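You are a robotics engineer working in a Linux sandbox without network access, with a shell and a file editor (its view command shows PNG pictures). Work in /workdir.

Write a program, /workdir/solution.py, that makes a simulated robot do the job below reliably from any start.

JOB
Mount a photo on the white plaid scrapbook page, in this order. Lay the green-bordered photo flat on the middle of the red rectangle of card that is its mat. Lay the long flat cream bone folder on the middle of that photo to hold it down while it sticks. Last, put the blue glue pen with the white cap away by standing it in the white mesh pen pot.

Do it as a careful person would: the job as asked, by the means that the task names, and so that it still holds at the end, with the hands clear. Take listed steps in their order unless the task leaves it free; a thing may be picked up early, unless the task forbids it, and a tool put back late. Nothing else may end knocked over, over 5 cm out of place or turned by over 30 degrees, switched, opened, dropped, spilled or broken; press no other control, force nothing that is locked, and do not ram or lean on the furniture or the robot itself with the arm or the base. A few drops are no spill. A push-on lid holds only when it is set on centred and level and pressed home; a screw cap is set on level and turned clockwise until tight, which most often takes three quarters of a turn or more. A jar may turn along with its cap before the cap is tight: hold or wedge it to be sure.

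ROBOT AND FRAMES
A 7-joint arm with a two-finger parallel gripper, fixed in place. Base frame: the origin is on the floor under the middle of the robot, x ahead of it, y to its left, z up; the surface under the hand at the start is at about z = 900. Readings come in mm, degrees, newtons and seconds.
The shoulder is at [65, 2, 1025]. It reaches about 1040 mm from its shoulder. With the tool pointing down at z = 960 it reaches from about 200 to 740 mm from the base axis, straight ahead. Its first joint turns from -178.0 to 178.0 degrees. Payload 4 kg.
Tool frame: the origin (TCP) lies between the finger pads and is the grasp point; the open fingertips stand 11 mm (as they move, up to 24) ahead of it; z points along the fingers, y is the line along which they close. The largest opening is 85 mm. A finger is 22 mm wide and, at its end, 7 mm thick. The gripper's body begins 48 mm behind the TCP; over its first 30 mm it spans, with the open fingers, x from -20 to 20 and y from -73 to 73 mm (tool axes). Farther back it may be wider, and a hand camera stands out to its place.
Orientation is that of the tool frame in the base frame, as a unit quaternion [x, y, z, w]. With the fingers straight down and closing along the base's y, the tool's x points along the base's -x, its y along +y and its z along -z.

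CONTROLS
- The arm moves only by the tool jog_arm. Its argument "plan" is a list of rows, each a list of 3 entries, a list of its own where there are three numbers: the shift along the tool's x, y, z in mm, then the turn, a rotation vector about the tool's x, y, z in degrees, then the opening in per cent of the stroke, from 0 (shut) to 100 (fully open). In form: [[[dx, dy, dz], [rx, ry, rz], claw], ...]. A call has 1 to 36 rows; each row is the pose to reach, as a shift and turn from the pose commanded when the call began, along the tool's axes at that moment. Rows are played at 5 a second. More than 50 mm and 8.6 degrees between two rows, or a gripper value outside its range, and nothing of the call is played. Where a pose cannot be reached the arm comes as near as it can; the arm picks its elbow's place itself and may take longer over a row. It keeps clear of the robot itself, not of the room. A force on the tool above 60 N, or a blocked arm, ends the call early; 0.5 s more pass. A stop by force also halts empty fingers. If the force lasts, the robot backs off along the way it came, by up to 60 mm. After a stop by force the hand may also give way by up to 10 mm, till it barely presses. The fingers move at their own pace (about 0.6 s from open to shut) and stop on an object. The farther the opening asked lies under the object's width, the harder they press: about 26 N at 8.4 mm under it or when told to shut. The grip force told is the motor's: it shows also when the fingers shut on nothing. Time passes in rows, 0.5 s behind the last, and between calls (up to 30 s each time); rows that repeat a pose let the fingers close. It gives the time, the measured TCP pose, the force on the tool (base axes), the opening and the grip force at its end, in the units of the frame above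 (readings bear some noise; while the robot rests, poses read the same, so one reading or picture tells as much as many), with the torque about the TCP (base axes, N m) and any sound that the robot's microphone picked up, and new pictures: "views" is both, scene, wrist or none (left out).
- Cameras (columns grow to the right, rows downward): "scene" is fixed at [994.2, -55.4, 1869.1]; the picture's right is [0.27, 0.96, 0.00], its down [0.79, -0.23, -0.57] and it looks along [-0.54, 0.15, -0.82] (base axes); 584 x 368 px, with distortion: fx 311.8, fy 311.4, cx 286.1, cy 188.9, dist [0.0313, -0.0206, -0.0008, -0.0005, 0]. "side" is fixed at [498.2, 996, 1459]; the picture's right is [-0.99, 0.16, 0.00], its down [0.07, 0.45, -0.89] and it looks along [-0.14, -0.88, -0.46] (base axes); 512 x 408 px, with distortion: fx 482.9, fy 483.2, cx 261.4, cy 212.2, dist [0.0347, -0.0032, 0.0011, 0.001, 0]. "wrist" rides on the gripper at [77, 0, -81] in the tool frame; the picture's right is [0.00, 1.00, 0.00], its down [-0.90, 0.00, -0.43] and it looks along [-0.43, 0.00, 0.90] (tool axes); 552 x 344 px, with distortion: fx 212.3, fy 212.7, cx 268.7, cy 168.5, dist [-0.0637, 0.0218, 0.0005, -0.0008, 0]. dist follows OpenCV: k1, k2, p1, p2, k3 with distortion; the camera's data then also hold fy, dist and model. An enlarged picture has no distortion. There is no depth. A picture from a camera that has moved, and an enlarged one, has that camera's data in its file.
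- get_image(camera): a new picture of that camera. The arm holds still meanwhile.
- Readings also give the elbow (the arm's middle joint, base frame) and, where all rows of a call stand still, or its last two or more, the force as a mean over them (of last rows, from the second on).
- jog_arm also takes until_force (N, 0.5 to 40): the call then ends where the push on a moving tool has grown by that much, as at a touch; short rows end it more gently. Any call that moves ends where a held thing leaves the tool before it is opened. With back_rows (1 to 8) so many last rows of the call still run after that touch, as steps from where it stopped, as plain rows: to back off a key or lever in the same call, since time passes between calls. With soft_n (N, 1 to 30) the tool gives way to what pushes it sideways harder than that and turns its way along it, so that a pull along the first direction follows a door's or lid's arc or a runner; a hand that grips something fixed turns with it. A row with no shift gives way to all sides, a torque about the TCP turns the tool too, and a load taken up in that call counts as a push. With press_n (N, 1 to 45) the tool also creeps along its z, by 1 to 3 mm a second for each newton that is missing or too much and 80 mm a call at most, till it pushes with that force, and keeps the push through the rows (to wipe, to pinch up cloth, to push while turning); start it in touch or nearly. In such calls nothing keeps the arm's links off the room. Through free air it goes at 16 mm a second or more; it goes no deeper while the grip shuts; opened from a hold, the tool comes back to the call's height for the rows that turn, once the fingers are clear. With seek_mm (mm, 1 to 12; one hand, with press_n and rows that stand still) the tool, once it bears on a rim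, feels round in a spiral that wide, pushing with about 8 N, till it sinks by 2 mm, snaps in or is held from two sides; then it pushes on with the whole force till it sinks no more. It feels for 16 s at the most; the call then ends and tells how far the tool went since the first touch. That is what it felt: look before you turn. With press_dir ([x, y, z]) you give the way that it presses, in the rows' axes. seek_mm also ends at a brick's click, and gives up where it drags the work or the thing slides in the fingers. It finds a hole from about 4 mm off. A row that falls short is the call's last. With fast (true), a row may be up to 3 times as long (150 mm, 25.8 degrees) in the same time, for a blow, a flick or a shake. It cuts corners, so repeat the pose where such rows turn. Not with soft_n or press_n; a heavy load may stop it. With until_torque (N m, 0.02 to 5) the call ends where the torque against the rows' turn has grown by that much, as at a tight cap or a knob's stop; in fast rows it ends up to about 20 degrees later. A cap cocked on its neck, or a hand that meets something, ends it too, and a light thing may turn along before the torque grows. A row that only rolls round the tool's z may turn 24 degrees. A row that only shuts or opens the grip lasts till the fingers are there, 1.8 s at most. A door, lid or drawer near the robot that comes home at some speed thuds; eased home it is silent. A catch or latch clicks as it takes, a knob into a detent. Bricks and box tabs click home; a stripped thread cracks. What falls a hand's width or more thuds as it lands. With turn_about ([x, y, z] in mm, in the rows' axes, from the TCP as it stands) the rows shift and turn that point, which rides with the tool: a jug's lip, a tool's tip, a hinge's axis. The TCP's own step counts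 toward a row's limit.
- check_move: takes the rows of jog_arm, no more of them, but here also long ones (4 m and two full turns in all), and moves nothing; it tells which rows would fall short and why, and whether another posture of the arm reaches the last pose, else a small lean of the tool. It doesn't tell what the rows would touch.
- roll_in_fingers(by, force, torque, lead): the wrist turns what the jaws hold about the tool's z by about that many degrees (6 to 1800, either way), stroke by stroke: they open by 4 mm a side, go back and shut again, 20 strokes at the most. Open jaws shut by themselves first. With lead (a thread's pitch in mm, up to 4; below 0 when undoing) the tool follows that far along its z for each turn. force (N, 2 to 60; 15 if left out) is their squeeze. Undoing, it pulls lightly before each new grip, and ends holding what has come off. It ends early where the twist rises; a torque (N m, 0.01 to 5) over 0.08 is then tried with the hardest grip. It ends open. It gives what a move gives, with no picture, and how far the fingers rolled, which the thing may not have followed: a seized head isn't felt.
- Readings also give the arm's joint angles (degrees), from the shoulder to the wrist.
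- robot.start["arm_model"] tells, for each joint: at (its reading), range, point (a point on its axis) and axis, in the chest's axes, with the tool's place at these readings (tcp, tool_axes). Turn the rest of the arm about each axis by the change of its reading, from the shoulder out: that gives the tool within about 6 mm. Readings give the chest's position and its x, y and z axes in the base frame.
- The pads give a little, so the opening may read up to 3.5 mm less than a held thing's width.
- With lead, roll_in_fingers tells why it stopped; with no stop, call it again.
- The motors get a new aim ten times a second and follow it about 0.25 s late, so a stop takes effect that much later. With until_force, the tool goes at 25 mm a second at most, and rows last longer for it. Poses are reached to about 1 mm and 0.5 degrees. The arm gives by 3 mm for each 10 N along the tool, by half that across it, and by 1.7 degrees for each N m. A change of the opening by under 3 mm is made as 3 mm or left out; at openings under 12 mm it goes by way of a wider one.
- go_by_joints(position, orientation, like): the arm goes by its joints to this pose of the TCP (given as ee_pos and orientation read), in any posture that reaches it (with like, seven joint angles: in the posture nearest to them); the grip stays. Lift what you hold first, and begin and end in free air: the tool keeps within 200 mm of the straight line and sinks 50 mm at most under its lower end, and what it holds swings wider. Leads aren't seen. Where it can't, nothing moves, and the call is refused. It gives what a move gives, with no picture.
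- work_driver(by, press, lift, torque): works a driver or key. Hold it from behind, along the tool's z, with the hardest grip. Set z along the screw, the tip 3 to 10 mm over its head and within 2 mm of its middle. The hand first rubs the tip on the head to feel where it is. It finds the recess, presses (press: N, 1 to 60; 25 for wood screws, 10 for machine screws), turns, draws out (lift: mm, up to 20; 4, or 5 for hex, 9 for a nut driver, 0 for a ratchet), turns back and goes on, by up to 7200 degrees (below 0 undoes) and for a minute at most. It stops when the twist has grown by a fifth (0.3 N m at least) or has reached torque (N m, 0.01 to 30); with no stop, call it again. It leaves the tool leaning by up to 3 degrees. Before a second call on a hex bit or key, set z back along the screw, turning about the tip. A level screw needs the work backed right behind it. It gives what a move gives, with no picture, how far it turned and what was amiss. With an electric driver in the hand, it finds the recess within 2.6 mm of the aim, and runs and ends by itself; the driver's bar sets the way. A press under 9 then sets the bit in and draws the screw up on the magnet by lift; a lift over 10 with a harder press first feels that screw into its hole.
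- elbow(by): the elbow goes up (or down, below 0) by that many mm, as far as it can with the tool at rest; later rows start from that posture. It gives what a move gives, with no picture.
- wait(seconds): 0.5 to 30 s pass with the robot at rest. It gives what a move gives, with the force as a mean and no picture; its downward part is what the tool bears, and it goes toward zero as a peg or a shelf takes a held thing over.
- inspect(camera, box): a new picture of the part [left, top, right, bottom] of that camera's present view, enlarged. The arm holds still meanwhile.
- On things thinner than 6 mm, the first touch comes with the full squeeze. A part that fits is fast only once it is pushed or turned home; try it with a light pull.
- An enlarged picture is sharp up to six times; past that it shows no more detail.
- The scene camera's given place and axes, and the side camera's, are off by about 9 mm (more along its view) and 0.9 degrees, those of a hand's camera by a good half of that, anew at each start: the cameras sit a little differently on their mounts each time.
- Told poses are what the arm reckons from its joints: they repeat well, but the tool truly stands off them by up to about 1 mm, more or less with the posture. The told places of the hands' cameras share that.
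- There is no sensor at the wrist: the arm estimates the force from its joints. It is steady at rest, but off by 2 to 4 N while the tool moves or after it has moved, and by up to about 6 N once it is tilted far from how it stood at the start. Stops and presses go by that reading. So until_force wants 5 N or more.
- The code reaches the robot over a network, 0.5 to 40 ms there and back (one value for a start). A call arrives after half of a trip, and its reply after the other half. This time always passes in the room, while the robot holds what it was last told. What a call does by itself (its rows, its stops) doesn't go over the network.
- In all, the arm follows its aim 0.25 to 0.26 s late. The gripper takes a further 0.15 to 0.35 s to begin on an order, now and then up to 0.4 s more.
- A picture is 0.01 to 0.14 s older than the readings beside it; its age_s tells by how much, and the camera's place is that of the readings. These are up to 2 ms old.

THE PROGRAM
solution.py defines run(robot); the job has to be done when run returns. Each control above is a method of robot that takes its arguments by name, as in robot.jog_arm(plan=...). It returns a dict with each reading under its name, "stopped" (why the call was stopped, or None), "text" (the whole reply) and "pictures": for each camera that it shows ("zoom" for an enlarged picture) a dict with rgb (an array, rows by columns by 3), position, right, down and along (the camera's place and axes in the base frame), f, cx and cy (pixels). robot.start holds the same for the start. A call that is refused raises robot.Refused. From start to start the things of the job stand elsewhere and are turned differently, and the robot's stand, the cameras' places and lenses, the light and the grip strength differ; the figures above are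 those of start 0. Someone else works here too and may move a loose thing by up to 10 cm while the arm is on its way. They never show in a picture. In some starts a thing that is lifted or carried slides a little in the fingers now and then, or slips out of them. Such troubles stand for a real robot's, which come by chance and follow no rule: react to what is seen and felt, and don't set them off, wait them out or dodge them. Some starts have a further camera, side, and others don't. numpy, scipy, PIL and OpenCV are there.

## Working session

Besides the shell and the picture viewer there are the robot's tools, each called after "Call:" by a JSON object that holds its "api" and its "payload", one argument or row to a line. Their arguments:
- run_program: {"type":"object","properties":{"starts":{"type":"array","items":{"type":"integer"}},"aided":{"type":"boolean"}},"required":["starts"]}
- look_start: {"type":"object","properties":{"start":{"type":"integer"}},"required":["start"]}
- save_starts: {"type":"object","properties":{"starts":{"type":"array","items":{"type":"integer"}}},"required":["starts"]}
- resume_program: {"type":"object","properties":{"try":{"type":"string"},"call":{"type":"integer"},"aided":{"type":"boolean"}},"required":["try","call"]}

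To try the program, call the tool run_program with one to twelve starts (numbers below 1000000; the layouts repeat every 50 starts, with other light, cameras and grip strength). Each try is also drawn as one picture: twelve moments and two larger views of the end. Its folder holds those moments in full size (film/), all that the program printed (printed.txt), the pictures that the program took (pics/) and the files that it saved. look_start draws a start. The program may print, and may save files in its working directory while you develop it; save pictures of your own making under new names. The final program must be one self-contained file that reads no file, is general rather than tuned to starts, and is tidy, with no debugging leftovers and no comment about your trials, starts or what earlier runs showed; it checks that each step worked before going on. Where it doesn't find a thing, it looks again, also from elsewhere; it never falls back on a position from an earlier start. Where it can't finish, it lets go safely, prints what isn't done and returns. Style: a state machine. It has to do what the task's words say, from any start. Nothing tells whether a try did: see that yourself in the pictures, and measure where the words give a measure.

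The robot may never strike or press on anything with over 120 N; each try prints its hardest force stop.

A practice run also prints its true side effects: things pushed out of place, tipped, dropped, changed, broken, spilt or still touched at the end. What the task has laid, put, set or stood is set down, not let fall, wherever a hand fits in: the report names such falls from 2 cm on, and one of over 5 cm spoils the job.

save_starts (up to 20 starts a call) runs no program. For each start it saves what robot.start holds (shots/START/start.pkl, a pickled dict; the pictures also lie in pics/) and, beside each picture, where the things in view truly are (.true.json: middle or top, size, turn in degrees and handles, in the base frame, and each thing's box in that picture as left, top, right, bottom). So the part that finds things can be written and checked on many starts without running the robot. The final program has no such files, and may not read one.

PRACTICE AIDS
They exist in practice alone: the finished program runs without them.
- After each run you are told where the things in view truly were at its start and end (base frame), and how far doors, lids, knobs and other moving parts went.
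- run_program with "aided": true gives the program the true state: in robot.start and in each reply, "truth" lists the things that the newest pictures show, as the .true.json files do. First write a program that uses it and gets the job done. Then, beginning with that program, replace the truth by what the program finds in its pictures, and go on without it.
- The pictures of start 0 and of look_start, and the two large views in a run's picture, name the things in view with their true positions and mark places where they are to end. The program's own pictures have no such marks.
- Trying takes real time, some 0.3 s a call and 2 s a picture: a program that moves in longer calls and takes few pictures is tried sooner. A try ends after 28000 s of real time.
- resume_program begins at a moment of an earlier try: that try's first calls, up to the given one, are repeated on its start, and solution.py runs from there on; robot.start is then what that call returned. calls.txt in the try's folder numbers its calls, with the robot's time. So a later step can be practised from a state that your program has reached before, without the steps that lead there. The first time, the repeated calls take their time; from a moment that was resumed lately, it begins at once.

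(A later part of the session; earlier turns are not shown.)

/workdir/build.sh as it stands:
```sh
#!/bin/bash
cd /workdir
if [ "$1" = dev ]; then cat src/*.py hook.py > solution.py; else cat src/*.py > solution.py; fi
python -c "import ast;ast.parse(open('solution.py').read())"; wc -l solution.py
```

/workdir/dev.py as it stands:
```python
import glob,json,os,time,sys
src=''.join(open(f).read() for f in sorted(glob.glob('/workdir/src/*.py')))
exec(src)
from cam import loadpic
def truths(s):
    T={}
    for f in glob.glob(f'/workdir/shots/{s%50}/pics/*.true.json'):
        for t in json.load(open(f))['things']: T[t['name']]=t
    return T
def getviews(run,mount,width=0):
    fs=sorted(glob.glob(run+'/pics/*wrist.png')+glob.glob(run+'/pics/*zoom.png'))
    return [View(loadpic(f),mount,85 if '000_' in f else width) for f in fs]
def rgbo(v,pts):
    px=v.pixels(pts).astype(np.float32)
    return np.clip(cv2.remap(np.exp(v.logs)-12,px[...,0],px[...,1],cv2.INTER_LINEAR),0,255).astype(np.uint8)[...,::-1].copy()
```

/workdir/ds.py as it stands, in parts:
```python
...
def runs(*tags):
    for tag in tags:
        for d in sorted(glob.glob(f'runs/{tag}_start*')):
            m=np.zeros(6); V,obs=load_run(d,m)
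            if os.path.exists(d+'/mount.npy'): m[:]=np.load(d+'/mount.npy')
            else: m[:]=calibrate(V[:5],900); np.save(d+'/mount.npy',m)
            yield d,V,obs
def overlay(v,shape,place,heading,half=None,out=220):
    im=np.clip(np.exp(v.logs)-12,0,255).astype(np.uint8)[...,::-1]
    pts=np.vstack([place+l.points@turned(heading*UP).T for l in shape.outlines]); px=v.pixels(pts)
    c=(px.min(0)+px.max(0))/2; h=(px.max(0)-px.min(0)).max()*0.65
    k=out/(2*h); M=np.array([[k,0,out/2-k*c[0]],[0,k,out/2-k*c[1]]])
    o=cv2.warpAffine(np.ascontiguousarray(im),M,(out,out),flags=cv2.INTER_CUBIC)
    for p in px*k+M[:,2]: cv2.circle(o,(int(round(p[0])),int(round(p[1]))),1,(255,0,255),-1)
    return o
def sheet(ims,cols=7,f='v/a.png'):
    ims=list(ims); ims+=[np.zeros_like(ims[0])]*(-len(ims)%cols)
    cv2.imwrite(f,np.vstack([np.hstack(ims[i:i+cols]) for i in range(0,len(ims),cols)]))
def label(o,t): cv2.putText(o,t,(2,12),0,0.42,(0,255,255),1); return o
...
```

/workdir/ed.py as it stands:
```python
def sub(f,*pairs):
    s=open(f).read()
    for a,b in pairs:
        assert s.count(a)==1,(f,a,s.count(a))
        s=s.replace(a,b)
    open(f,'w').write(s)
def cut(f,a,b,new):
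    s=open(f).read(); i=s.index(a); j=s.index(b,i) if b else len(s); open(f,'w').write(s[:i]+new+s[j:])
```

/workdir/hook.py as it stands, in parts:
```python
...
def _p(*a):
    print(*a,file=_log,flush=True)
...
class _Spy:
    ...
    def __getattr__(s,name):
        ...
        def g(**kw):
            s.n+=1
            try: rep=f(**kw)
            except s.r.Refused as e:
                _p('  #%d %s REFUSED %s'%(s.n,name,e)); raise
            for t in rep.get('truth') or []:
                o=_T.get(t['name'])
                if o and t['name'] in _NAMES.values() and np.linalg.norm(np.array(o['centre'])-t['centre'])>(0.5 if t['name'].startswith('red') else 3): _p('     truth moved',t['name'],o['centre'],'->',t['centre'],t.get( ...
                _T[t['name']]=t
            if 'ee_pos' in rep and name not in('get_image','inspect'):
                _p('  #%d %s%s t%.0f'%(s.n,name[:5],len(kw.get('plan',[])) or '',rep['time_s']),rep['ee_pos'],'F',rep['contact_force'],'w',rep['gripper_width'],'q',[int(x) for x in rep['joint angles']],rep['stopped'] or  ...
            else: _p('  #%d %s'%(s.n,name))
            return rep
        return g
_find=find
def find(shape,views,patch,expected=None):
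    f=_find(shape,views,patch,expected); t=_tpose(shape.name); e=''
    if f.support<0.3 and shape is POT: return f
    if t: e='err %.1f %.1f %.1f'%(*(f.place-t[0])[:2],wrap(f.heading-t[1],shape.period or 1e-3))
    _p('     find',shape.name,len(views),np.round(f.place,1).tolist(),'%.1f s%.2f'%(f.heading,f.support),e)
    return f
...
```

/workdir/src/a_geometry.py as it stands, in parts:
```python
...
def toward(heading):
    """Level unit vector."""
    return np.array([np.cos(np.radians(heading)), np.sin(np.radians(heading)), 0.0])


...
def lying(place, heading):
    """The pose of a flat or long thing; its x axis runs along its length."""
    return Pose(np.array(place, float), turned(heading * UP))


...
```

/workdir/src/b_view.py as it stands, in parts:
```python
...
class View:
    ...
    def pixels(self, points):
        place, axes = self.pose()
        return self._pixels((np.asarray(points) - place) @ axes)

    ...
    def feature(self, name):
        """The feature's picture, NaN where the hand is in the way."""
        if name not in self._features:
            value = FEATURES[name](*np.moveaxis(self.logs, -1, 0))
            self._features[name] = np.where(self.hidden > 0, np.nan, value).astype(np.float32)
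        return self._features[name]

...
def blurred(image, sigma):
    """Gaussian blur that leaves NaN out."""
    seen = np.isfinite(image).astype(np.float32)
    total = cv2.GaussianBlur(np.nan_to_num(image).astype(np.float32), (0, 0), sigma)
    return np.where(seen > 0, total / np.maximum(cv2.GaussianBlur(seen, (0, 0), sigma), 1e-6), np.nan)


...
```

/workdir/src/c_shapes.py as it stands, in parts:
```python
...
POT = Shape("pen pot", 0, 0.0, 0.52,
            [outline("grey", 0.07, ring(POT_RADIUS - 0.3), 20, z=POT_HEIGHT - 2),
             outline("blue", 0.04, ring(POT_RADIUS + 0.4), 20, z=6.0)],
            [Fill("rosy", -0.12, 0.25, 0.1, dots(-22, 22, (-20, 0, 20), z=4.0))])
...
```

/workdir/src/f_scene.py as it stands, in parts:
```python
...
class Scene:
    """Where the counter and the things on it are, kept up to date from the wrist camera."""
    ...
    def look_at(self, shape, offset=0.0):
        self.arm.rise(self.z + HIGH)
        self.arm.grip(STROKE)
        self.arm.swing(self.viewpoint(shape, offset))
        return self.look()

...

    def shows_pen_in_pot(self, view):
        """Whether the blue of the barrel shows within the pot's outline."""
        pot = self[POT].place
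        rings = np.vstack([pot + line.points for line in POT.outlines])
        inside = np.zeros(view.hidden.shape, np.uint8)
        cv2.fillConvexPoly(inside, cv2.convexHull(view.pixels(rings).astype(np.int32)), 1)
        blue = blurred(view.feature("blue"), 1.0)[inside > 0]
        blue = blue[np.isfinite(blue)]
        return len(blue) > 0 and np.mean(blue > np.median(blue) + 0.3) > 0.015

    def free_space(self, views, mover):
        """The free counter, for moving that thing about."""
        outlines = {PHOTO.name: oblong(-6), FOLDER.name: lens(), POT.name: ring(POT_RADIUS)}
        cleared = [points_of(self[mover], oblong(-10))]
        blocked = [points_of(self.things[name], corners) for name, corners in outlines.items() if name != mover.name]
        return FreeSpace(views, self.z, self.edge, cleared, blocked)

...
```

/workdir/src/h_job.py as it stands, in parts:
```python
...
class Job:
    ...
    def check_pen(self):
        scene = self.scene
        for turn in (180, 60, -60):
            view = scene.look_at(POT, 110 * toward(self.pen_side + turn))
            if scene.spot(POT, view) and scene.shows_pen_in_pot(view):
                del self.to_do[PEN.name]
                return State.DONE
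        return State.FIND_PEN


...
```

Call:
{"api": "run_program", "payload": {
  "starts": [6,8,9,11,13,14,16,17],
  "aided": true
}}

```text
start 6: the program ran to its end; ended at 277 s after 146 calls; force stops 0; side effects: none; picture: runs/012_start6/film.png
truly, at the start (base frame, mm): green matted photo middle [320.0, 30.0, 900.0], its own corners [[271.0, 97.0, 900.0], [280.0, -43.0, 900.0], [369.0, -37.0, 900.0], [360.0, 103.0, 900.0]], 100% lying open; red matted photo middle [685.0, 45.0, 903.0], its own corners [[642.0, -26.0, 903.0], [767.0, 36.0, 903.0], [728.0, 116.0, 903.0], [602.0, 54.0, 903.0]], 100% lying open; bone folder middle [366.0, 301.0, 903.0], turned 26.0 degrees; glue pen middle [682.0, -247.0, 909.0], turned -84.0 degrees; pen pot middle [342.0, 496.0, 949.0], turned -123.0 degrees
truly, at the end (base frame, mm): green matted photo middle [682.0, 46.0, 904.0], its own corners [[724.0, 118.0, 904.0], [600.0, 54.0, 904.0], [640.0, -25.0, 904.0], [765.0, 39.0, 904.0]], 100% lying open; red matted photo middle [683.0, 46.0, 903.0], its own corners [[641.0, -26.0, 903.0], [766.0, 37.0, 903.0], [726.0, 117.0, 903.0], [601.0, 54.0, 903.0]], 100% lying open; bone folder middle [680.0, 45.0, 907.0], turned 28.0 degrees; glue pen middle [340.0, 473.0, 965.0], turned -14.0 degrees; pen pot middle [342.0, 496.0, 949.0], turned -123.0 degrees; pen cap middle [340.0, 464.0, 1012.0], turned -14.0 degrees; rubber roller middle [480.0, 610.0, 916.0], turned to 0.0 degrees (shut 0.0, open 360.0); brayer roller middle [551.0, 609.0, 910.0], turned -90.0 degrees; journaling card middle [600.0, 410.0, 900.0], its own corners [[567.0, 463.0, 900.0], [558.0, 363.0, 900.0], [634.0, 357.0, 900.0], [642.0, 456.0, 900.0]], 100% lying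 open
truly, parts that move: tape gun cover turns from 0 (shut) to 120 (open) degrees: -0 at the start, -0 to -0 on the way, -0 at the end; tape gun roller turns from 0 (shut) to 360 (open) degrees: 0 at the start, 0 to 0 on the way, 0 at the end; tape gun trigger slides from 0 (shut) to 6 (open) mm: -0 at the start, -0 to -0 on the way, -0 at the end; rubber roller turns from 0 (shut) to 360 (open) degrees: 0 at the start, 0 to 0 on the way, 0 at the end; embosser lever turns from 0 (shut) to 30 (open) degrees: -0 at the start, -0 to -0 on the way, -0 at the end; embossing die slides from 0 (shut) to 12 (open) mm: -0 at the start, -0 to -0 on the way, -0 at the end
LAY_FOLDER: stopped in row 15: the held thing left the tool; the commanded pose is now the measured one
STAND_PEN: stopped in row 4: the held thing left the tool; the commanded pose is now the measured one
All done.

start 8: the program ran to its end; ended at 221 s after 109 calls; force stops 0; side effects: none; picture: runs/012_start8/film.png
truly, at the start (base frame, mm): green matted photo middle [320.0, 30.0, 900.0], its own corners [[271.0, 97.0, 900.0], [280.0, -43.0, 900.0], [369.0, -37.0, 900.0], [360.0, 103.0, 900.0]], 100% lying open; red matted photo middle [685.0, 45.0, 903.0], its own corners [[642.0, -26.0, 903.0], [767.0, 36.0, 903.0], [728.0, 116.0, 903.0], [602.0, 54.0, 903.0]], 100% lying open; bone folder middle [223.0, 197.0, 903.0], turned 147.0 degrees; glue pen middle [682.0, -247.0, 909.0], turned -84.0 degrees; pen pot middle [267.0, 422.0, 949.0], turned -28.0 degrees; adhesive roll middle [311.0, -309.0, 910.0], turned 0.0 degrees; tape gun cover middle [285.0, -338.0, 934.0], turned to -0.0 degrees (shut 0.0, open 120.0); paper bell middle [549.0, -173.0, 905.0], turned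 0.0 degrees; round paper ornament middle [558.0, -90.0, 905.0], turned 0.0 degrees; striped paper ornament middle [570.0, -132.0, 905.0], turned 1.0 degrees; bow tail middle [575.0, -152.0, 904.0]; bow tail middle [571.0, -205.0, 903.0]; tape gun middle [291.0, -372.0, 915.0], turned 0.0 degrees; tape gun roller middle [393.0, -391.0, 919.0], turned to 0.0 degrees (shut 0.0, open 360.0); plaid scrapbook page middle [650.0, -50.0, 903.0], its own corners [[497.0, -202.0, 903.0], [802.0, -203.0, 903.0], [802.0, 102.0, 903.0], [498.0, 102.0, 903.0]], 100% lying open; tape gun trigger middle [230.0, -423.0, 917.0], slid to -0.0 (shut 0.0, open 6.0)
truly, at the end (base frame, mm): green matted photo middle [683.0, 46.0, 904.0], its own corners [[726.0, 116.0, 904.0], [600.0, 55.0, 904.0], [639.0, -25.0, 904.0], [765.0, 36.0, 904.0]], 100% lying open; red matted photo middle [684.0, 46.0, 903.0], its own corners [[642.0, -26.0, 903.0], [767.0, 37.0, 903.0], [727.0, 117.0, 903.0], [602.0, 54.0, 903.0]], 100% lying open; bone folder middle [685.0, 45.0, 907.0], turned 26.0 degrees; glue pen middle [266.0, 400.0, 964.0], turned 1.0 degrees; pen pot middle [267.0, 422.0, 949.0], turned -28.0 degrees; pen cap middle [267.0, 390.0, 1011.0], turned 1.0 degrees; rubber roller middle [480.0, 610.0, 916.0], turned to 0.0 degrees (shut 0.0, open 360.0); top drawer middle [407.0, 400.0, 779.0], slid to 0.0 (shut 0.0, open 475.0); brayer roller middle [551.0, 609.0, 910.0], turned -90.0 degrees; journaling card middle [600.0, 410.0, 900.0], its own corners [[567.0, 463.0, 900.0], [558.0, 363.0, 900.0], [634.0, 357.0, 900.0], [642.0, 456.0, 900.0]], 100% lying open
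truly, parts that move: tape gun cover turns from 0 (shut) to 120 (open) degrees: -0 at the start, -0 to -0 on the way, -0 at the end; tape gun roller turns from 0 (shut) to 360 (open) degrees: 0 at the start, 0 to 0 on the way, 0 at the end; tape gun trigger slides from 0 (shut) to 6 (open) mm: -0 at the start, -0 to -0 on the way, -0 at the end; top drawer slides from 0 (shut) to 475 (open) mm: 0 at the start, 0 to 0 on the way, 0 at the end; rubber roller turns from 0 (shut) to 360 (open) degrees: 0 at the start, 0 to 0 on the way, 0 at the end; left cupboard door turns from 0 (shut) to 108 (open) degrees: 0 at the start, 0 to 0 on the way, 0 at the end; second drawer slides from 0 (shut) to 475 (open) mm: 0 at the start, 0 to 0 on the way, 0 at the end
All done.

start 9: the program ran to its end; ended at 230 s after 121 calls; force stops 0; side effects: none; picture: runs/012_start9/film.png
truly, at the start (base frame, mm): green matted photo middle [320.0, 30.0, 900.0], its own corners [[271.0, 97.0, 900.0], [280.0, -43.0, 900.0], [369.0, -37.0, 900.0], [360.0, 103.0, 900.0]], 100% lying open; red matted photo middle [685.0, 45.0, 903.0], its own corners [[642.0, -26.0, 903.0], [767.0, 36.0, 903.0], [728.0, 116.0, 903.0], [602.0, 54.0, 903.0]], 100% lying open; bone folder middle [285.0, 199.0, 903.0], turned 23.0 degrees; glue pen middle [682.0, -247.0, 909.0], turned -84.0 degrees; pen pot middle [248.0, 410.0, 949.0], turned -122.0 degrees; round paper ornament middle [558.0, -90.0, 905.0], turned 0.0 degrees; bow tail middle [534.0, -170.0, 906.0]; striped paper ornament middle [570.0, -132.0, 905.0], turned 1.0 degrees; paper bell middle [549.0, -173.0, 905.0], turned 0.0 degrees; bow tail middle [575.0, -152.0, 904.0]; plaid scrapbook page middle [650.0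, -50.0, 903.0], its own corners [[497.0, -202.0, 903.0], [802.0, -203.0, 903.0], [802.0, 102.0, 903.0], [498.0, 102.0, 903.0]], 100% lying open; adhesive roll middle [311.0, -309.0, 910.0], turned 0.0 degrees; tape gun cover middle [285.0, -338.0, 934.0], turned to -0.0 degrees (shut 0.0, open 120.0); hanging twine middle [701.0, -99.0, 904.0]
truly, at the end (base frame, mm): green matted photo middle [684.0, 44.0, 904.0], its own corners [[727.0, 115.0, 904.0], [601.0, 53.0, 904.0], [641.0, -27.0, 904.0], [766.0, 36.0, 904.0]], 100% lying open; red matted photo middle [685.0, 45.0, 903.0], its own corners [[642.0, -26.0, 903.0], [767.0, 36.0, 903.0], [728.0, 116.0, 903.0], [602.0, 54.0, 903.0]], 100% lying open; bone folder middle [684.0, 45.0, 907.0], turned 26.0 degrees; glue pen middle [247.0, 388.0, 964.0], turned 0.0 degrees; pen pot middle [248.0, 410.0, 949.0], turned -122.0 degrees; pen cap middle [247.0, 377.0, 1012.0], turned 0.0 degrees; rubber roller middle [480.0, 610.0, 916.0], turned to 0.0 degrees (shut 0.0, open 360.0); top drawer middle [407.0, 400.0, 779.0], slid to 0.0 (shut 0.0, open 475.0); brayer roller middle [551.0, 609.0, 910.0], turned -90.0 degrees; journaling card middle [600.0, 410.0, 900.0], its own corners [[567.0, 463.0, 900.0], [558.0, 363.0, 900.0], [634.0, 357.0, 900.0], [642.0, 456.0, 900.0]], 100% lying open
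truly, parts that move: tape gun cover turns from 0 (shut) to 120 (open) degrees: -0 at the start, -0 to -0 on the way, -0 at the end; tape gun roller turns from 0 (shut) to 360 (open) degrees: 0 at the start, 0 to 0 on the way, 0 at the end; tape gun trigger slides from 0 (shut) to 6 (open) mm: -0 at the start, -0 to -0 on the way, -0 at the end; rubber roller turns from 0 (shut) to 360 (open) degrees: 0 at the start, 0 to 0 on the way, 0 at the end; top drawer slides from 0 (shut) to 475 (open) mm: 0 at the start, 0 to 0 on the way, 0 at the end; embosser lever turns from 0 (shut) to 30 (open) degrees: -0 at the start, -0 to -0 on the way, -0 at the end; left cupboard door turns from 0 (shut) to 108 (open) degrees: 0 at the start, 0 to 0 on the way, 0 at the end
PICK_FOLDER: the bone folder is no longer where it was
All done.

start 11: the program ran to its end; ended at 217 s after 112 calls; force stops 0; side effects: none; picture: runs/012_start11/film.png
truly, at the start (base frame, mm): green matted photo middle [320.0, 30.0, 900.0], its own corners [[271.0, 97.0, 900.0], [280.0, -43.0, 900.0], [369.0, -37.0, 900.0], [360.0, 103.0, 900.0]], 100% lying open; red matted photo middle [685.0, 45.0, 903.0], its own corners [[642.0, -26.0, 903.0], [767.0, 36.0, 903.0], [728.0, 116.0, 903.0], [602.0, 54.0, 903.0]], 100% lying open; bone folder middle [225.0, 179.0, 903.0], turned 75.0 degrees; glue pen middle [682.0, -247.0, 909.0], turned -84.0 degrees; pen pot middle [233.0, 395.0, 949.0], turned -117.0 degrees
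truly, at the end (base frame, mm): green matted photo middle [684.0, 45.0, 904.0], its own corners [[727.0, 116.0, 904.0], [602.0, 54.0, 904.0], [641.0, -26.0, 904.0], [767.0, 36.0, 904.0]], 100% lying open; red matted photo middle [684.0, 46.0, 903.0], its own corners [[641.0, -25.0, 903.0], [767.0, 37.0, 903.0], [727.0, 117.0, 903.0], [602.0, 54.0, 903.0]], 100% lying open; bone folder middle [685.0, 44.0, 907.0], turned 26.0 degrees; glue pen middle [251.0, 396.0, 964.0], turned 14.0 degrees; pen pot middle [233.0, 395.0, 949.0], turned -117.0 degrees; pen cap middle [264.0, 404.0, 1010.0], turned 14.0 degrees; top drawer middle [407.0, 400.0, 779.0], slid to 0.0 (shut 0.0, open 475.0)
truly, parts that move: tape gun cover turns from 0 (shut) to 120 (open) degrees: -0 at the start, -0 to -0 on the way, -0 at the end; tape gun roller turns from 0 (shut) to 360 (open) degrees: 0 at the start, 0 to 0 on the way, 0 at the end; tape gun trigger slides from 0 (shut) to 6 (open) mm: -0 at the start, -0 to -0 on the way, -0 at the end; rubber roller turns from 0 (shut) to 360 (open) degrees: 0 at the start, 0 to 0 on the way, 0 at the end; embosser lever turns from 0 (shut) to 30 (open) degrees: -0 at the start, -0 to -0 on the way, -0 at the end; top drawer slides from 0 (shut) to 475 (open) mm: 0 at the start, 0 to 0 on the way, 0 at the end
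All done.

start 13: the program ran to its end; ended at 445 s after 208 calls; force stops 0; side effects: none; picture: runs/012_start13/film.png
truly, at the start (base frame, mm): green matted photo middle [320.0, -20.0, 900.0], its own corners [[271.0, 47.0, 900.0], [280.0, -93.0, 900.0], [369.0, -87.0, 900.0], [360.0, 53.0, 900.0]], 100% lying open; red matted photo middle [685.0, -5.0, 903.0], its own corners [[642.0, -76.0, 903.0], [767.0, -14.0, 903.0], [728.0, 66.0, 903.0], [602.0, 4.0, 903.0]], 100% lying open; bone folder middle [208.0, 99.0, 903.0], turned 55.0 degrees; glue pen middle [682.0, -297.0, 909.0], turned -84.0 degrees; pen pot middle [386.0, 257.0, 949.0], turned -110.0 degrees; bow tail middle [534.0, -220.0, 906.0]; round paper ornament middle [558.0, -140.0, 905.0], turned 0.0 degrees; paper bell middle [549.0, -223.0, 905.0], turned 0.0 degrees; striped paper ornament middle [570.0, -182.0, 905.0], turned 1.0 degrees; adhesive roll middle [311.0, -359.0, 910.0], turned 0.0 degrees; bow tail middle [575.0, -202.0, 904.0]; tape gun cover middle [285.0, -388.0, 934.0], turned to -0.0 degrees (shut 0.0, open 120.0); bow tail middle [571.0, -255.0, 903.0]; tape gun middle [291.0, -422.0, 915.0], turned 0.0 degrees; plaid scrapbook page middle [650.0, -100.0, 903.0], its own corners [[497.0, -252.0, 903.0], [802.0, -253.0, 903.0], [802.0, 52.0, 903.0], [498.0, 52.0, 903.0]], 100% lying open; tape gun roller middle [393.0, -441.0, 919.0], turned to 0.0 degrees (shut 0.0, open 360.0)
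truly, at the end (base frame, mm): green matted photo middle [685.0, -5.0, 904.0], its own corners [[727.0, 67.0, 904.0], [602.0, 3.0, 904.0], [643.0, -76.0, 904.0], [768.0, -12.0, 904.0]], 100% lying open; red matted photo middle [685.0, -5.0, 903.0], its own corners [[642.0, -77.0, 903.0], [767.0, -13.0, 903.0], [727.0, 66.0, 903.0], [602.0, 3.0, 903.0]], 100% lying open; bone folder middle [686.0, -4.0, 907.0], turned -154.0 degrees; glue pen middle [389.0, 235.0, 964.0], turned 16.0 degrees; pen pot middle [386.0, 257.0, 949.0], turned -110.0 degrees; embosser lever middle [832.0, 370.0, 1021.0], turned to -0.0 degrees (shut 0.0, open 30.0); embossing die middle [822.0, 370.0, 928.0], slid to -0.0 (shut 0.0, open 12.0); embossing press middle [853.0, 370.0, 931.0], turned -90.0 degrees; journaling card middle [600.0, 360.0, 900.0], its own corners [[567.0, 413.0, 900.0], [558.0, 313.0, 900.0], [634.0, 307.0, 900.0], [642.0, 406.0, 900.0]], 100% lying open; clear tape roll middle [869.0, 14.0, 951.0], turned 3.0 degrees; tape dispenser middle [870.0, 7.0, 931.0], turned 3.0 degrees; tape strip middle [871.0, -24.0, 967.0], its own corners [[864.0, -66.0, 957.0], [883.0, -65.0, 957.0], [878.0, 19.0, 978.0], [859.0, 18.0, 978.0]], 100% lying open; pen cap middle [392.0, 225.0, 1012.0], turned 16.0 degrees; heat tool switch middle [845.0, 560.0, 951.0], slid to 0.0 (shut 0.0, open 8.0); cutting mat middle [723.0, -70.0, 901.0], turned 0.0 degrees; heat tool middle [848.0, 560.0, 925.0], turned -90.0 degrees
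truly, parts that move: tape gun cover turns from 0 (shut) to 120 (open) degrees: -0 at the start, -0 to -0 on the way, -0 at the end; tape gun roller turns from 0 (shut) to 360 (open) degrees: 0 at the start, 0 to 0 on the way, 0 at the end; tape gun trigger slides from 0 (shut) to 6 (open) mm: -0 at the start, -0 to -0 on the way, -0 at the end; rubber roller turns from 0 (shut) to 360 (open) degrees: 0 at the start, 0 to 0 on the way, 0 at the end; embosser lever turns from 0 (shut) to 30 (open) degrees: -0 at the start, -0 to -0 on the way, -0 at the end; embossing die slides from 0 (shut) to 12 (open) mm: -0 at the start, -0 to -0 on the way, -0 at the end; bottom small drawer slides from 0 (shut) to 170 (open) mm: 19 at the start, 19 to 19 on the way, 19 at the end; heat tool switch slides from 0 (shut) to 8 (open) mm: 0 at the start, 0 to 0 on the way, 0 at the end
FIND_PEN: the glue pen isn't to be seen
FIND_PEN: the glue pen isn't to be seen
FIND_PEN: the glue pen isn't to be seen
FIND_PEN: the glue pen isn't to be seen
FIND_PEN: the glue pen isn't to be seen
FIND_PEN: the glue pen isn't to be seen
Not done: the glue pen standing in the pot

start 14: the program ran to its end; ended at 258 s after 130 calls; force stops 0; side effects: none; picture: runs/012_start14/film.png
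truly, at the start (base frame, mm): green matted photo middle [370.0, 30.0, 900.0], its own corners [[321.0, 97.0, 900.0], [330.0, -43.0, 900.0], [419.0, -37.0, 900.0], [410.0, 103.0, 900.0]], 100% lying open; red matted photo middle [735.0, 45.0, 903.0], its own corners [[692.0, -26.0, 903.0], [817.0, 36.0, 903.0], [778.0, 116.0, 903.0], [652.0, 54.0, 903.0]], 100% lying open; bone folder middle [397.0, 143.0, 903.0], turned 14.0 degrees; glue pen middle [732.0, -247.0, 909.0], turned -84.0 degrees; pen pot middle [251.0, 483.0, 949.0], turned 156.0 degrees; round paper ornament middle [608.0, -90.0, 905.0], turned 0.0 degrees; journaling card middle [650.0, 410.0, 900.0], its own corners [[617.0, 463.0, 900.0], [608.0, 363.0, 900.0], [684.0, 357.0, 900.0], [692.0, 456.0, 900.0]], 100% lying open
truly, at the end (base frame, mm): green matted photo middle [734.0, 45.0, 904.0], its own corners [[776.0, 116.0, 904.0], [651.0, 53.0, 904.0], [692.0, -26.0, 904.0], [817.0, 37.0, 904.0]], 100% lying open; red matted photo middle [734.0, 45.0, 903.0], its own corners [[691.0, -26.0, 903.0], [816.0, 36.0, 903.0], [777.0, 116.0, 903.0], [651.0, 54.0, 903.0]], 100% lying open; bone folder middle [732.0, 43.0, 907.0], turned 28.0 degrees; glue pen middle [253.0, 460.0, 965.0], turned -138.0 degrees; pen pot middle [251.0, 483.0, 949.0], turned 156.0 degrees; pen cap middle [256.0, 451.0, 1012.0], turned -138.0 degrees; rubber roller middle [530.0, 610.0, 916.0], turned to 0.0 degrees (shut 0.0, open 360.0); brayer roller middle [601.0, 609.0, 910.0], turned -90.0 degrees
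truly, parts that move: tape gun cover turns from 0 (shut) to 120 (open) degrees: -0 at the start, -0 to -0 on the way, -0 at the end; tape gun trigger slides from 0 (shut) to 6 (open) mm: -0 at the start, -0 to -0 on the way, -0 at the end; tape gun roller turns from 0 (shut) to 360 (open) degrees: 0 at the start, 0 to 0 on the way, 0 at the end; rubber roller turns from 0 (shut) to 360 (open) degrees: 0 at the start, 0 to 0 on the way, 0 at the end; top drawer slides from 0 (shut) to 475 (open) mm: 0 at the start, 0 to 0 on the way, 0 at the end
STAND_PEN: stopped in row 4: the held thing left the tool; the commanded pose is now the measured one
All done.

start 16: the program ran to its end; ended at 220 s after 112 calls; force stops 0; side effects: none; picture: runs/012_start16/film.png
truly, at the start (base frame, mm): green matted photo middle [320.0, -20.0, 900.0], its own corners [[271.0, 47.0, 900.0], [280.0, -93.0, 900.0], [369.0, -87.0, 900.0], [360.0, 53.0, 900.0]], 100% lying open; red matted photo middle [685.0, -5.0, 903.0], its own corners [[642.0, -76.0, 903.0], [767.0, -14.0, 903.0], [728.0, 66.0, 903.0], [602.0, 4.0, 903.0]], 100% lying open; bone folder middle [239.0, 241.0, 903.0], turned -95.0 degrees; glue pen middle [682.0, -297.0, 909.0], turned -84.0 degrees; pen pot middle [357.0, 232.0, 949.0], turned 144.0 degrees; round paper ornament middle [558.0, -140.0, 905.0], turned 0.0 degrees; bow tail middle [534.0, -220.0, 906.0]; striped paper ornament middle [570.0, -182.0, 905.0], turned 1.0 degrees; paper bell middle [549.0, -223.0, 905.0], turned 0.0 degrees; bow tail middle [575.0, -202.0, 904.0]; plaid scrapbook page middle [650.0, -100.0, 903.0], its own corners [[497.0, -252.0, 903.0], [802.0, -253.0, 903.0], [802.0, 52.0, 903.0],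 [498.0, 52.0, 903.0]], 100% lying open; adhesive roll middle [311.0, -359.0, 910.0], turned 0.0 degrees; tape gun cover middle [285.0, -388.0, 934.0], turned to -0.0 degrees (shut 0.0, open 120.0); hanging twine middle [701.0, -149.0, 904.0]; tape gun middle [291.0, -422.0, 915.0], turned 0.0 degrees
truly, at the end (base frame, mm): green matted photo middle [684.0, -6.0, 904.0], its own corners [[727.0, 65.0, 904.0], [601.0, 3.0, 904.0], [640.0, -76.0, 904.0], [766.0, -14.0, 904.0]], 100% lying open; red matted photo middle [685.0, -5.0, 903.0], its own corners [[642.0, -76.0, 903.0], [767.0, -14.0, 903.0], [728.0, 66.0, 903.0], [602.0, 4.0, 903.0]], 100% lying open; bone folder middle [684.0, -5.0, 907.0], turned -154.0 degrees; glue pen middle [364.0, 212.0, 964.0], turned -6.0 degrees; pen pot middle [357.0, 232.0, 949.0], turned 144.0 degrees; pen cap middle [371.0, 202.0, 1011.0], turned -6.0 degrees; top drawer middle [407.0, 350.0, 779.0], slid to 0.0 (shut 0.0, open 475.0)
truly, parts that move: tape gun cover turns from 0 (shut) to 120 (open) degrees: -0 at the start, -0 to -0 on the way, -0 at the end; tape gun roller turns from 0 (shut) to 360 (open) degrees: 0 at the start, 0 to 0 on the way, 0 at the end; tape gun trigger slides from 0 (shut) to 6 (open) mm: -0 at the start, -0 to -0 on the way, -0 at the end; rubber roller turns from 0 (shut) to 360 (open) degrees: 0 at the start, 0 to 0 on the way, 0 at the end; top drawer slides from 0 (shut) to 475 (open) mm: 0 at the start, 0 to 0 on the way, 0 at the end; embosser lever turns from 0 (shut) to 30 (open) degrees: -0 at the start, -0 to -0 on the way, -0 at the end; left cupboard door turns from 0 (shut) to 108 (open) degrees: 0 at the start, 0 to 0 on the way, 0 at the end; second drawer slides from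 0 (shut) to 475 (open) mm: 0 at the start, 0 to 0 on the way, 0 at the end
All done.

start 17: the program ran to its end; ended at 225 s after 108 calls; force stops 0; side effects: none; picture: runs/012_start17/film.png
truly, at the start (base frame, mm): green matted photo middle [320.0, -20.0, 900.0], its own corners [[271.0, 47.0, 900.0], [280.0, -93.0, 900.0], [369.0, -87.0, 900.0], [360.0, 53.0, 900.0]], 100% lying open; red matted photo middle [685.0, -5.0, 903.0], its own corners [[642.0, -76.0, 903.0], [767.0, -14.0, 903.0], [728.0, 66.0, 903.0], [602.0, 4.0, 903.0]], 100% lying open; bone folder middle [242.0, 104.0, 903.0], turned 10.0 degrees; glue pen middle [682.0, -297.0, 909.0], turned -84.0 degrees; pen pot middle [224.0, 294.0, 949.0], turned -1.0 degrees; round paper ornament middle [558.0, -140.0, 905.0], turned 0.0 degrees; striped paper ornament middle [570.0, -182.0, 905.0], turned 1.0 degrees; plaid scrapbook page middle [650.0, -100.0, 903.0], its own corners [[497.0, -252.0, 903.0], [802.0, -253.0, 903.0], [802.0, 52.0, 903.0], [498.0, 52.0, 903.0]], 100% lying open; bow tail middle [534.0, -220.0, 906.0]
truly, at the end (base frame, mm): green matted photo middle [684.0, -7.0, 904.0], its own corners [[727.0, 64.0, 904.0], [601.0, 2.0, 904.0], [641.0, -78.0, 904.0], [766.0, -15.0, 904.0]], 100% lying open; red matted photo middle [685.0, -5.0, 903.0], its own corners [[642.0, -76.0, 903.0], [767.0, -14.0, 903.0], [728.0, 65.0, 903.0], [602.0, 3.0, 903.0]], 100% lying open; bone folder middle [683.0, -6.0, 907.0], turned -154.0 degrees; glue pen middle [230.0, 273.0, 965.0], turned 20.0 degrees; pen pot middle [224.0, 294.0, 949.0], turned -1.0 degrees; pen cap middle [234.0, 264.0, 1012.0], turned 20.0 degrees; rubber roller middle [480.0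, 560.0, 916.0], turned to 0.0 degrees (shut 0.0, open 360.0)
truly, parts that move: tape gun cover turns from 0 (shut) to 120 (open) degrees: -0 at the start, -0 to -0 on the way, -0 at the end; tape gun roller turns from 0 (shut) to 360 (open) degrees: 0 at the start, 0 to 0 on the way, 0 at the end; rubber roller turns from 0 (shut) to 360 (open) degrees: 0 at the start, 0 to 0 on the way, 0 at the end; embosser lever turns from 0 (shut) to 30 (open) degrees: -0 at the start, -0 to -0 on the way, -0 at the end; tape gun trigger slides from 0 (shut) to 6 (open) mm: -0 at the start, -0 to -0 on the way, -0 at the end
All done.
```

```bash
cd /workdir && for s in 6 14; do echo == $s; cut -c1-170 runs/012_start$s/log.txt | awk '/TAKE_CAP/{f=1} f' | grep -v get_image| sed -n '9,30p'; done; echo == 13; cut -c1-170 runs/012_start13/log.txt | awk '/STAND_PEN/{f=1} f' | grep -v get_image | head -32; echo; grep -n "truth moved bone" runs/012_start{6,9}/log.txt | cut -c1-150
```

```text
== 6
  #110 jog_a1 t210 [383.1, -40.1, 926.3] F [0.6, 0.2, 4.7] w 35.7 q [30, 26, 1, 118, 41, 67, -146]  
     confirm glue pen [382.3, -102.2, 906.7] 89.7 s0.94 err 0.3 -3.7 -0.3
  #112 jog_a2 t211 [383.2, -40.1, 926.3] F [0.6, 0.2, 4.8] w 14.0 q [30, 26, 1, 118, 41, 67, -146]  
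STAND_PEN
  #113 jog_a8 t212 [383.0, -39.6, 984.5] F [0.9, 0.3, 4.5] w 0.0 q [29, 19, 1, 114, 39, 75, -138] stopped in row 4: the held thing left the tool; the commanded pose is no
  EXC Setback('stopped in row 4: the held thing left the tool; the commanded pose is now the measured one')
  #114 jog_a2 t214 [383.0, -39.7, 984.3] F [0.7, 0.1, 3.9] w 30.1 q [29, 19, 1, 114, 39, 75, -138]  
  #115 jog_a8 t216 [382.8, -39.1, 1090.5] F [0.2, 0.1, 4.0] w 30.1 q [30, 10, 1, 102, 37, 90, -126]  
CHECK_PEN
  #116 jog_a2 t218 [383.3, -39.6, 1090.2] F [-0.1, -0.1, 4.1] w 85.0 q [30, 11, 1, 102, 38, 90, -126]  
  #117 go_by t225 [215.1, 448.9, 1090.3] F [1.2, 1.5, 1.2] w 85.0 q [67, 5, -4, 97, 0, 52, 0]  
     find pen pot 1 [343.4, 495.4, 900.0] 0.0 s0.67 err 1.4 -0.6 0.0
  #119 go_by t228 [373.7, 547.7, 1089.6] F [1.0, 1.3, 1.3] w 85.0 q [60, 26, 0, 69, 0, 59, 0]  
     find pen pot 1 [342.6, 495.0, 900.0] 0.0 s0.88 err 0.6 -1.0 0.0
  #121 go_by t230 [365.5, 361.2, 1090.0] F [-0.4, 3.5, 1.5] w 85.0 q [51, 4, 1, 98, 0, 51, 0]  
     find pen pot 1 [342.3, 495.9, 900.0] 0.0 s0.96 err 0.3 -0.1 0.0
FIND_PEN
  #123 go_by t233 [332.8, -33.5, 1090.0] F [0.7, 0.0, 2.0] w 85.0 q [-6, -23, 0, 120, 0, 57, 0]  
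     find glue pen 1 [382.6, -97.0, 906.7] 90.0 s0.96 err 0.6 -1.5 -0.0
TAKE_CAP
  #125 go_by t240 [382.6, 6.3, 1089.4] F [-0.5, 0.2, 4.5] w 85.0 q [34, 14, 0, 98, 35, 95, -130]  
     find glue pen 1 [382.4, -97.6, 906.7] 90.0 s1.00 err 0.4 -2.1 0.0
== 14
  #94 jog_a1 t191 [431.0, -39.8, 925.5] F [-0.7, -2.2, 0.0] w 36.4 q [26, 30, 1, 110, 42, 68, -141]  
     confirm glue pen [430.1, -102.3, 906.7] 90.0 s0.94 err -0.9 -3.8 0.0
  #96 jog_a2 t193 [431.0, -39.9, 925.6] F [-0.8, -2.3, 0.2] w 13.5 q [26, 30, 1, 110, 42, 68, -141]  
STAND_PEN
     truth moved glue pen [431.0, -104.0, 907.0] -> [460.0, -102.0, 907.0] 179.0 90
  #97 jog_a8 t194 [430.2, -39.5, 984.7] F [1.6, -1.1, -1.0] w 0.0 q [26, 24, 1, 106, 40, 76, -134] stopped in row 4: the held thing left the tool; the commanded pose is n
  EXC Setback('stopped in row 4: the held thing left the tool; the commanded pose is now the measured one')
  #98 jog_a2 t195 [430.3, -39.5, 984.7] F [1.9, -1.2, -1.0] w 29.9 q [26, 24, 1, 106, 40, 76, -134]  
  #99 jog_a8 t198 [430.1, -39.4, 1090.5] F [1.6, -1.2, -0.7] w 29.9 q [26, 16, 1, 95, 38, 90, -122]  
CHECK_PEN
  #100 jog_a2 t199 [430.1, -39.6, 1090.2] F [1.6, -1.2, -0.5] w 85.3 q [26, 16, 1, 95, 38, 90, -122]  
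  #101 go_by t206 [130.3, 433.0, 1089.9] F [1.8, -0.3, 0.2] w 85.3 q [67, 0, -13, 102, 0, 51, 0]  
     find pen pot 1 [251.9, 482.2, 900.0] 0.0 s0.71 err 0.9 -0.8 -0.0
  #103 go_by t208 [287.5, 532.1, 1090.0] F [0.0, 0.1, -1.5] w 85.3 q [64, 19, -2, 80, 0, 55, 0]  
     find pen pot 1 [250.5, 481.0, 900.0] -0.0 s0.96 err -0.5 -2.0 -0.0
  #105 go_by t210 [278.9, 342.9, 1090.1] F [0.4, -0.8, -0.6] w 85.3 q [57, -4, 0, 107, 0, 51, 0]  
     find pen pot 1 [250.6, 482.6, 900.0] -0.0 s0.96 err -0.4 -0.4 -0.0
FIND_PEN
  #107 go_by t214 [380.6, -34.6, 1090.5] F [2.3, -1.0, -0.9] w 85.3 q [-5, -16, 0, 116, 0, 54, 0]  
     find glue pen 1 [458.7, -99.1, 906.7] 88.8 s1.00 err -0.2 8.4 179.8
TAKE_CAP
  #109 go_by t221 [460.4, 4.0, 1089.4] F [0.7, -2.3, -1.3] w 85.3 q [29, 23, 1, 86, 37, 95, -123]  
== 13
STAND_PEN
     truth moved glue pen [363.0, -155.0, 907.0] -> [363.0, -154.0, 1042.0] -1.0 90
  #97 jog_a8 t195 [363.6, -89.3, 1060.5] F [0.1, -3.5, 0.3] w 13.6 q [23, 8, 0, 112, 40, 82, -126]  
     truth moved glue pen [363.0, -154.0, 1042.0] -> [444.0, 199.0, 1083.0] 14.0 31
  #98 jog_a23 t200 [444.1, 216.4, 1148.3] F [-0.2, -2.6, -0.3] w 13.6 q [18, 13, -2, 74, -13, 87, -109]  
     find pen pot 1 [385.8, 258.6, 900.0] -0.0 s0.85 err -0.2 1.6 -0.0
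     truth moved glue pen [444.0, 199.0, 1083.0] -> [387.0, 241.0, 1087.0] 16.0 7
  #100 jog_a6 t202 [387.1, 214.4, 1148.8] F [0.7, 0.2, 0.7] w 13.6 q [-2, 4, 4, 105, -53, 82, -70]  
     truth moved glue pen [387.0, 241.0, 1087.0] -> [386.0, 241.0, 965.0] 16.0 7
  #101 jog_a33 t209 [386.4, 214.3, 1027.2] F [-0.1, 0.7, 3.1] w 13.6 q [-2, 13, 3, 120, -58, 69, -49] stopped in row 33: the force on the tool changed by as much as was a
     truth moved glue pen [386.0, 241.0, 965.0] -> [389.0, 235.0, 964.0] 16.0 13
  #103 jog_a2 t211 [386.4, 214.3, 1027.2] F [-0.1, 0.9, 2.5] w 30.4 q [-2, 13, 3, 120, -58, 69, -49]  
  #104 jog_a5 t212 [386.1, 178.3, 1054.4] F [-0.1, 1.7, 1.2] w 30.4 q [-6, 11, 6, 116, -54, 76, -51]  
CHECK_PEN
  #105 jog_a4 t214 [385.8, 178.2, 1090.0] F [-0.2, 0.5, 0.1] w 30.4 q [-6, 8, 6, 112, -52, 80, -57]  
  #106 jog_a2 t215 [386.0, 178.0, 1089.8] F [-0.1, 0.5, 0.0] w 84.9 q [-6, 8, 6, 112, -52, 80, -57]  
  #107 go_by t219 [352.0, 331.3, 1090.6] F [0.9, -1.6, -0.6] w 84.9 q [31, 1, -17, 102, 0, 51, 0]  
     find pen pot 1 [386.3, 255.9, 900.0] -0.0 s0.59 err 0.3 -1.1 -0.0
  #109 go_by t221 [436.9, 178.7, 1090.0] F [-0.8, -1.1, 0.7] w 84.9 q [19, -2, -5, 106, 0, 51, 1]  
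     find pen pot 1 [385.8, 257.6, 900.0] 0.0 s0.81 err -0.2 0.6 0.0
  #111 go_by t223 [252.5, 169.7, 1090.3] F [1.8, -1.7, 0.4] w 84.9 q [40, -26, 0, 122, 0, 59, 0]  
     find pen pot 1 [386.7, 257.9, 900.0] 0.0 s0.74 err 0.7 0.9 0.0
FIND_PEN
  #113 go_by t226 [318.7, -128.8, 1089.8] F [-0.5, -1.3, 0.9] w 84.9 q [-25, -21, 0, 120, 0, 56, 0]  
     find glue pen 1 [473.0, -159.7, 906.7] -146.4 s0.03 err 85.5 -400.0 107.6
  #115 go_by t228 [315.4, -67.6, 1090.4] F [-1.1, -3.3, 2.5] w 84.9 q [-14, -25, 0, 121, 0, 58, 0]  
     find glue pen 1 [488.4, -231.8, 906.7] 47.4 s0.00 err 100.9 -472.1 -58.6
  #117 go_by t232 [302.4, -184.7, 1130.1] F [-0.5, -0.5, 0.6] w 84.9 q [-31, -1, 6, 92, 0, 88, -52]  
  #119 go_by t235 [402.8, -35.0, 1150.0] F [-1.5, -2.9, 0.7] w 84.9 q [-5, 4, 0, 83, 0, 92, 5]  
  #121 go_by t237 [542.5, -134.7, 1170.4] F [0.5, -0.8, -0.7] w 84.9 q [-17, 7, 0, 80, -3, 67, 8]  
  #123 go_by t241 [422.3, 345.5, 1150.0] F [0.4, -3.1, -0.3] w 84.9 q [42, 27, -1, 51, 0, 101, -14]  
  #125 go_by t250 [302.6, 215.3, 1180.2] F [1.0, -0.5, 1.2] w 84.9 q [35, 2, -6, 80, 0, 98, 158]  

runs/012_start6/log.txt:85:     truth moved bone folder [366.0, 301.0, 903.0] -> [525.0, 229.0, 905.0] 22.0 0
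runs/012_start6/log.txt:112:     truth moved bone folder [526.0, 228.0, 906.0] -> [682.0, 43.0, 949.0] 27.0 1
runs/012_start6/log.txt:114:     truth moved bone folder [682.0, 43.0, 949.0] -> [682.0, 43.0, 922.0] 28.0 1
runs/012_start6/log.txt:116:     truth moved bone folder [682.0, 43.0, 922.0] -> [682.0, 44.0, 907.0] 27.0 0
runs/012_start9/log.txt:79:     truth moved bone folder [285.0, 199.0, 903.0] -> [257.0, 143.0, 903.0] 24.0 0
runs/012_start9/log.txt:81:     truth moved bone folder [257.0, 143.0, 903.0] -> [243.0, 116.0, 903.0] 24.0 0
runs/012_start9/log.txt:110:     truth moved bone folder [243.0, 116.0, 903.0] -> [682.0, 44.0, 945.0] 26.0 0
runs/012_start9/log.txt:112:     truth moved bone folder [682.0, 44.0, 945.0] -> [683.0, 45.0, 919.0] 26.0 0
runs/012_start9/log.txt:114:     truth moved bone folder [683.0, 45.0, 919.0] -> [684.0, 45.0, 907.0] 26.0 0
```

```bash
cd /workdir && cat > t10.py <<'E'
from ds import *
ims=[]
for d,V,obs in runs('012'):
    got=0
    for i,n,p,h in obs:
        if n=='pen pot' and V[i].state=='CHECK_PEN' and got<(3 if d.endswith(('13','t6')) else 1):
            got+=1
            sc=Scene(None); sc[POT]=lying(p,0)
            ims.append(label(overlay(V[i],POT,p,0,out=200),'%s %s'%(d[14:],sc.shows_pen_in_pot(V[i]))))
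sheet(ims,6)
E
python t10.py
```

```text
(no output)
```

View /workdir/v/a.png

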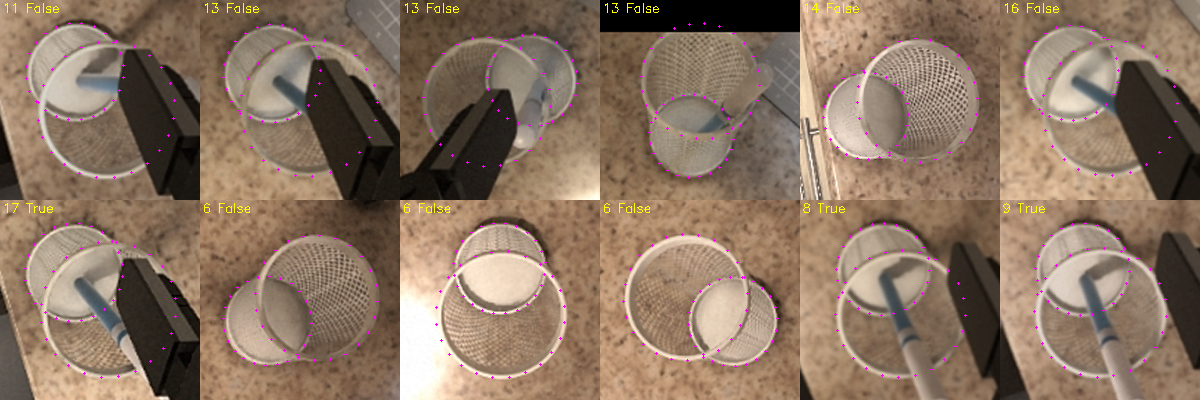

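```bash
cd /workdir && python - <<'E'
from ed import *
cut('src/f_scene.py','    def shows_pen_in_pot','    def free_space','''    def shows_pen_in_pot(self, view):
        """Whether the blue of the barrel shows against the pot's floor."""
        rim = view.pixels(self[POT].place + POT.outlines[1].points)
        floor = cv2.fillConvexPoly(np.zeros(view.hidden.shape, np.uint8), rim.astype(np.int32), 1)
        blue = blurred(view.feature("blue"), 1.0)[floor > 0]
        blue = blue[np.isfinite(blue)]
        return len(blue) > 0 and np.mean(blue > np.median(blue) + 0.25) > 0.02

''')
sub('src/h_job.py',
('''        for turn in (180, 60, -60):
            view = scene.look_at(POT, 110 * toward(self.pen_side + turn))
''','''        for offset in (-20, -55, 30):
            view = scene.look_at(POT, offset * toward(self.pen_side))
'''))
sub('hook.py',
('''            if 'ee_pos' in rep and name not in('get_image','inspect'):
''','''            if 'ee_pos' in rep and name not in('get_image','inspect'):
                if 0.5<rep['gripper_width']<27 and rep['grasp_force']>5:
                    R=Rotation.from_quat(rep['orientation']).as_matrix()
                    for t in rep.get('truth') or []:
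                        if t['name'] in('glue pen','pen cap','bone folder') and rep['gripper_width']>6:
                            loc=R.T@(np.array(t['centre'])-rep['ee_pos'])
                            if np.linalg.norm(loc)<90 and abs(loc[1])<10:
                                o=_H.setdefault(t['name'],loc)
                                if np.linalg.norm(o-loc)>2.5: _p('     INHAND',t['name'],o.round(1),'->',loc.round(1)); _H[t['name']]=loc
                else: _H.clear()
'''),
('_T={}','_T={}; _H={}'))
E
./build.sh dev; cat s.py
```

```text
1385 solution.py
import sys,glob,re
for d in sorted(glob.glob('runs/%s_start*'%sys.argv[1]),key=lambda d:int(d.split('start')[1])):
    L=open(d+'/log.txt').read().splitlines()
    st=[l for l in L if l and l[0]!=' ']
    ab={'SURVEY':'S','SLIDE_PHOTO':'sl','PINCH_PHOTO':'pi','CARRY_PHOTO':'ca','LAY_PHOTO':'la','CHECK_PHOTO':'cP','PICK_FOLDER':'pF','LAY_FOLDER':'lF','CHECK_FOLDER':'cF','FIND_PEN':'fN','PICK_PEN':'pN','REST_PEN':'rN','TAKE_CAP':'tc','STAND_PEN':'sN','CHECK_PEN':'cN'}
    print(d[5:],' '.join(ab.get(x,x) for x in st),'|',[l.strip() for l in L if 'mount' in l][:1])
    cur=''
    for l in L:
        if l and l[0]!=' ': cur=l
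        if 'EXC' in l or 'REFUSED' in l or 'NOTE' in l: print('    ',cur,l.strip()[:200])
```

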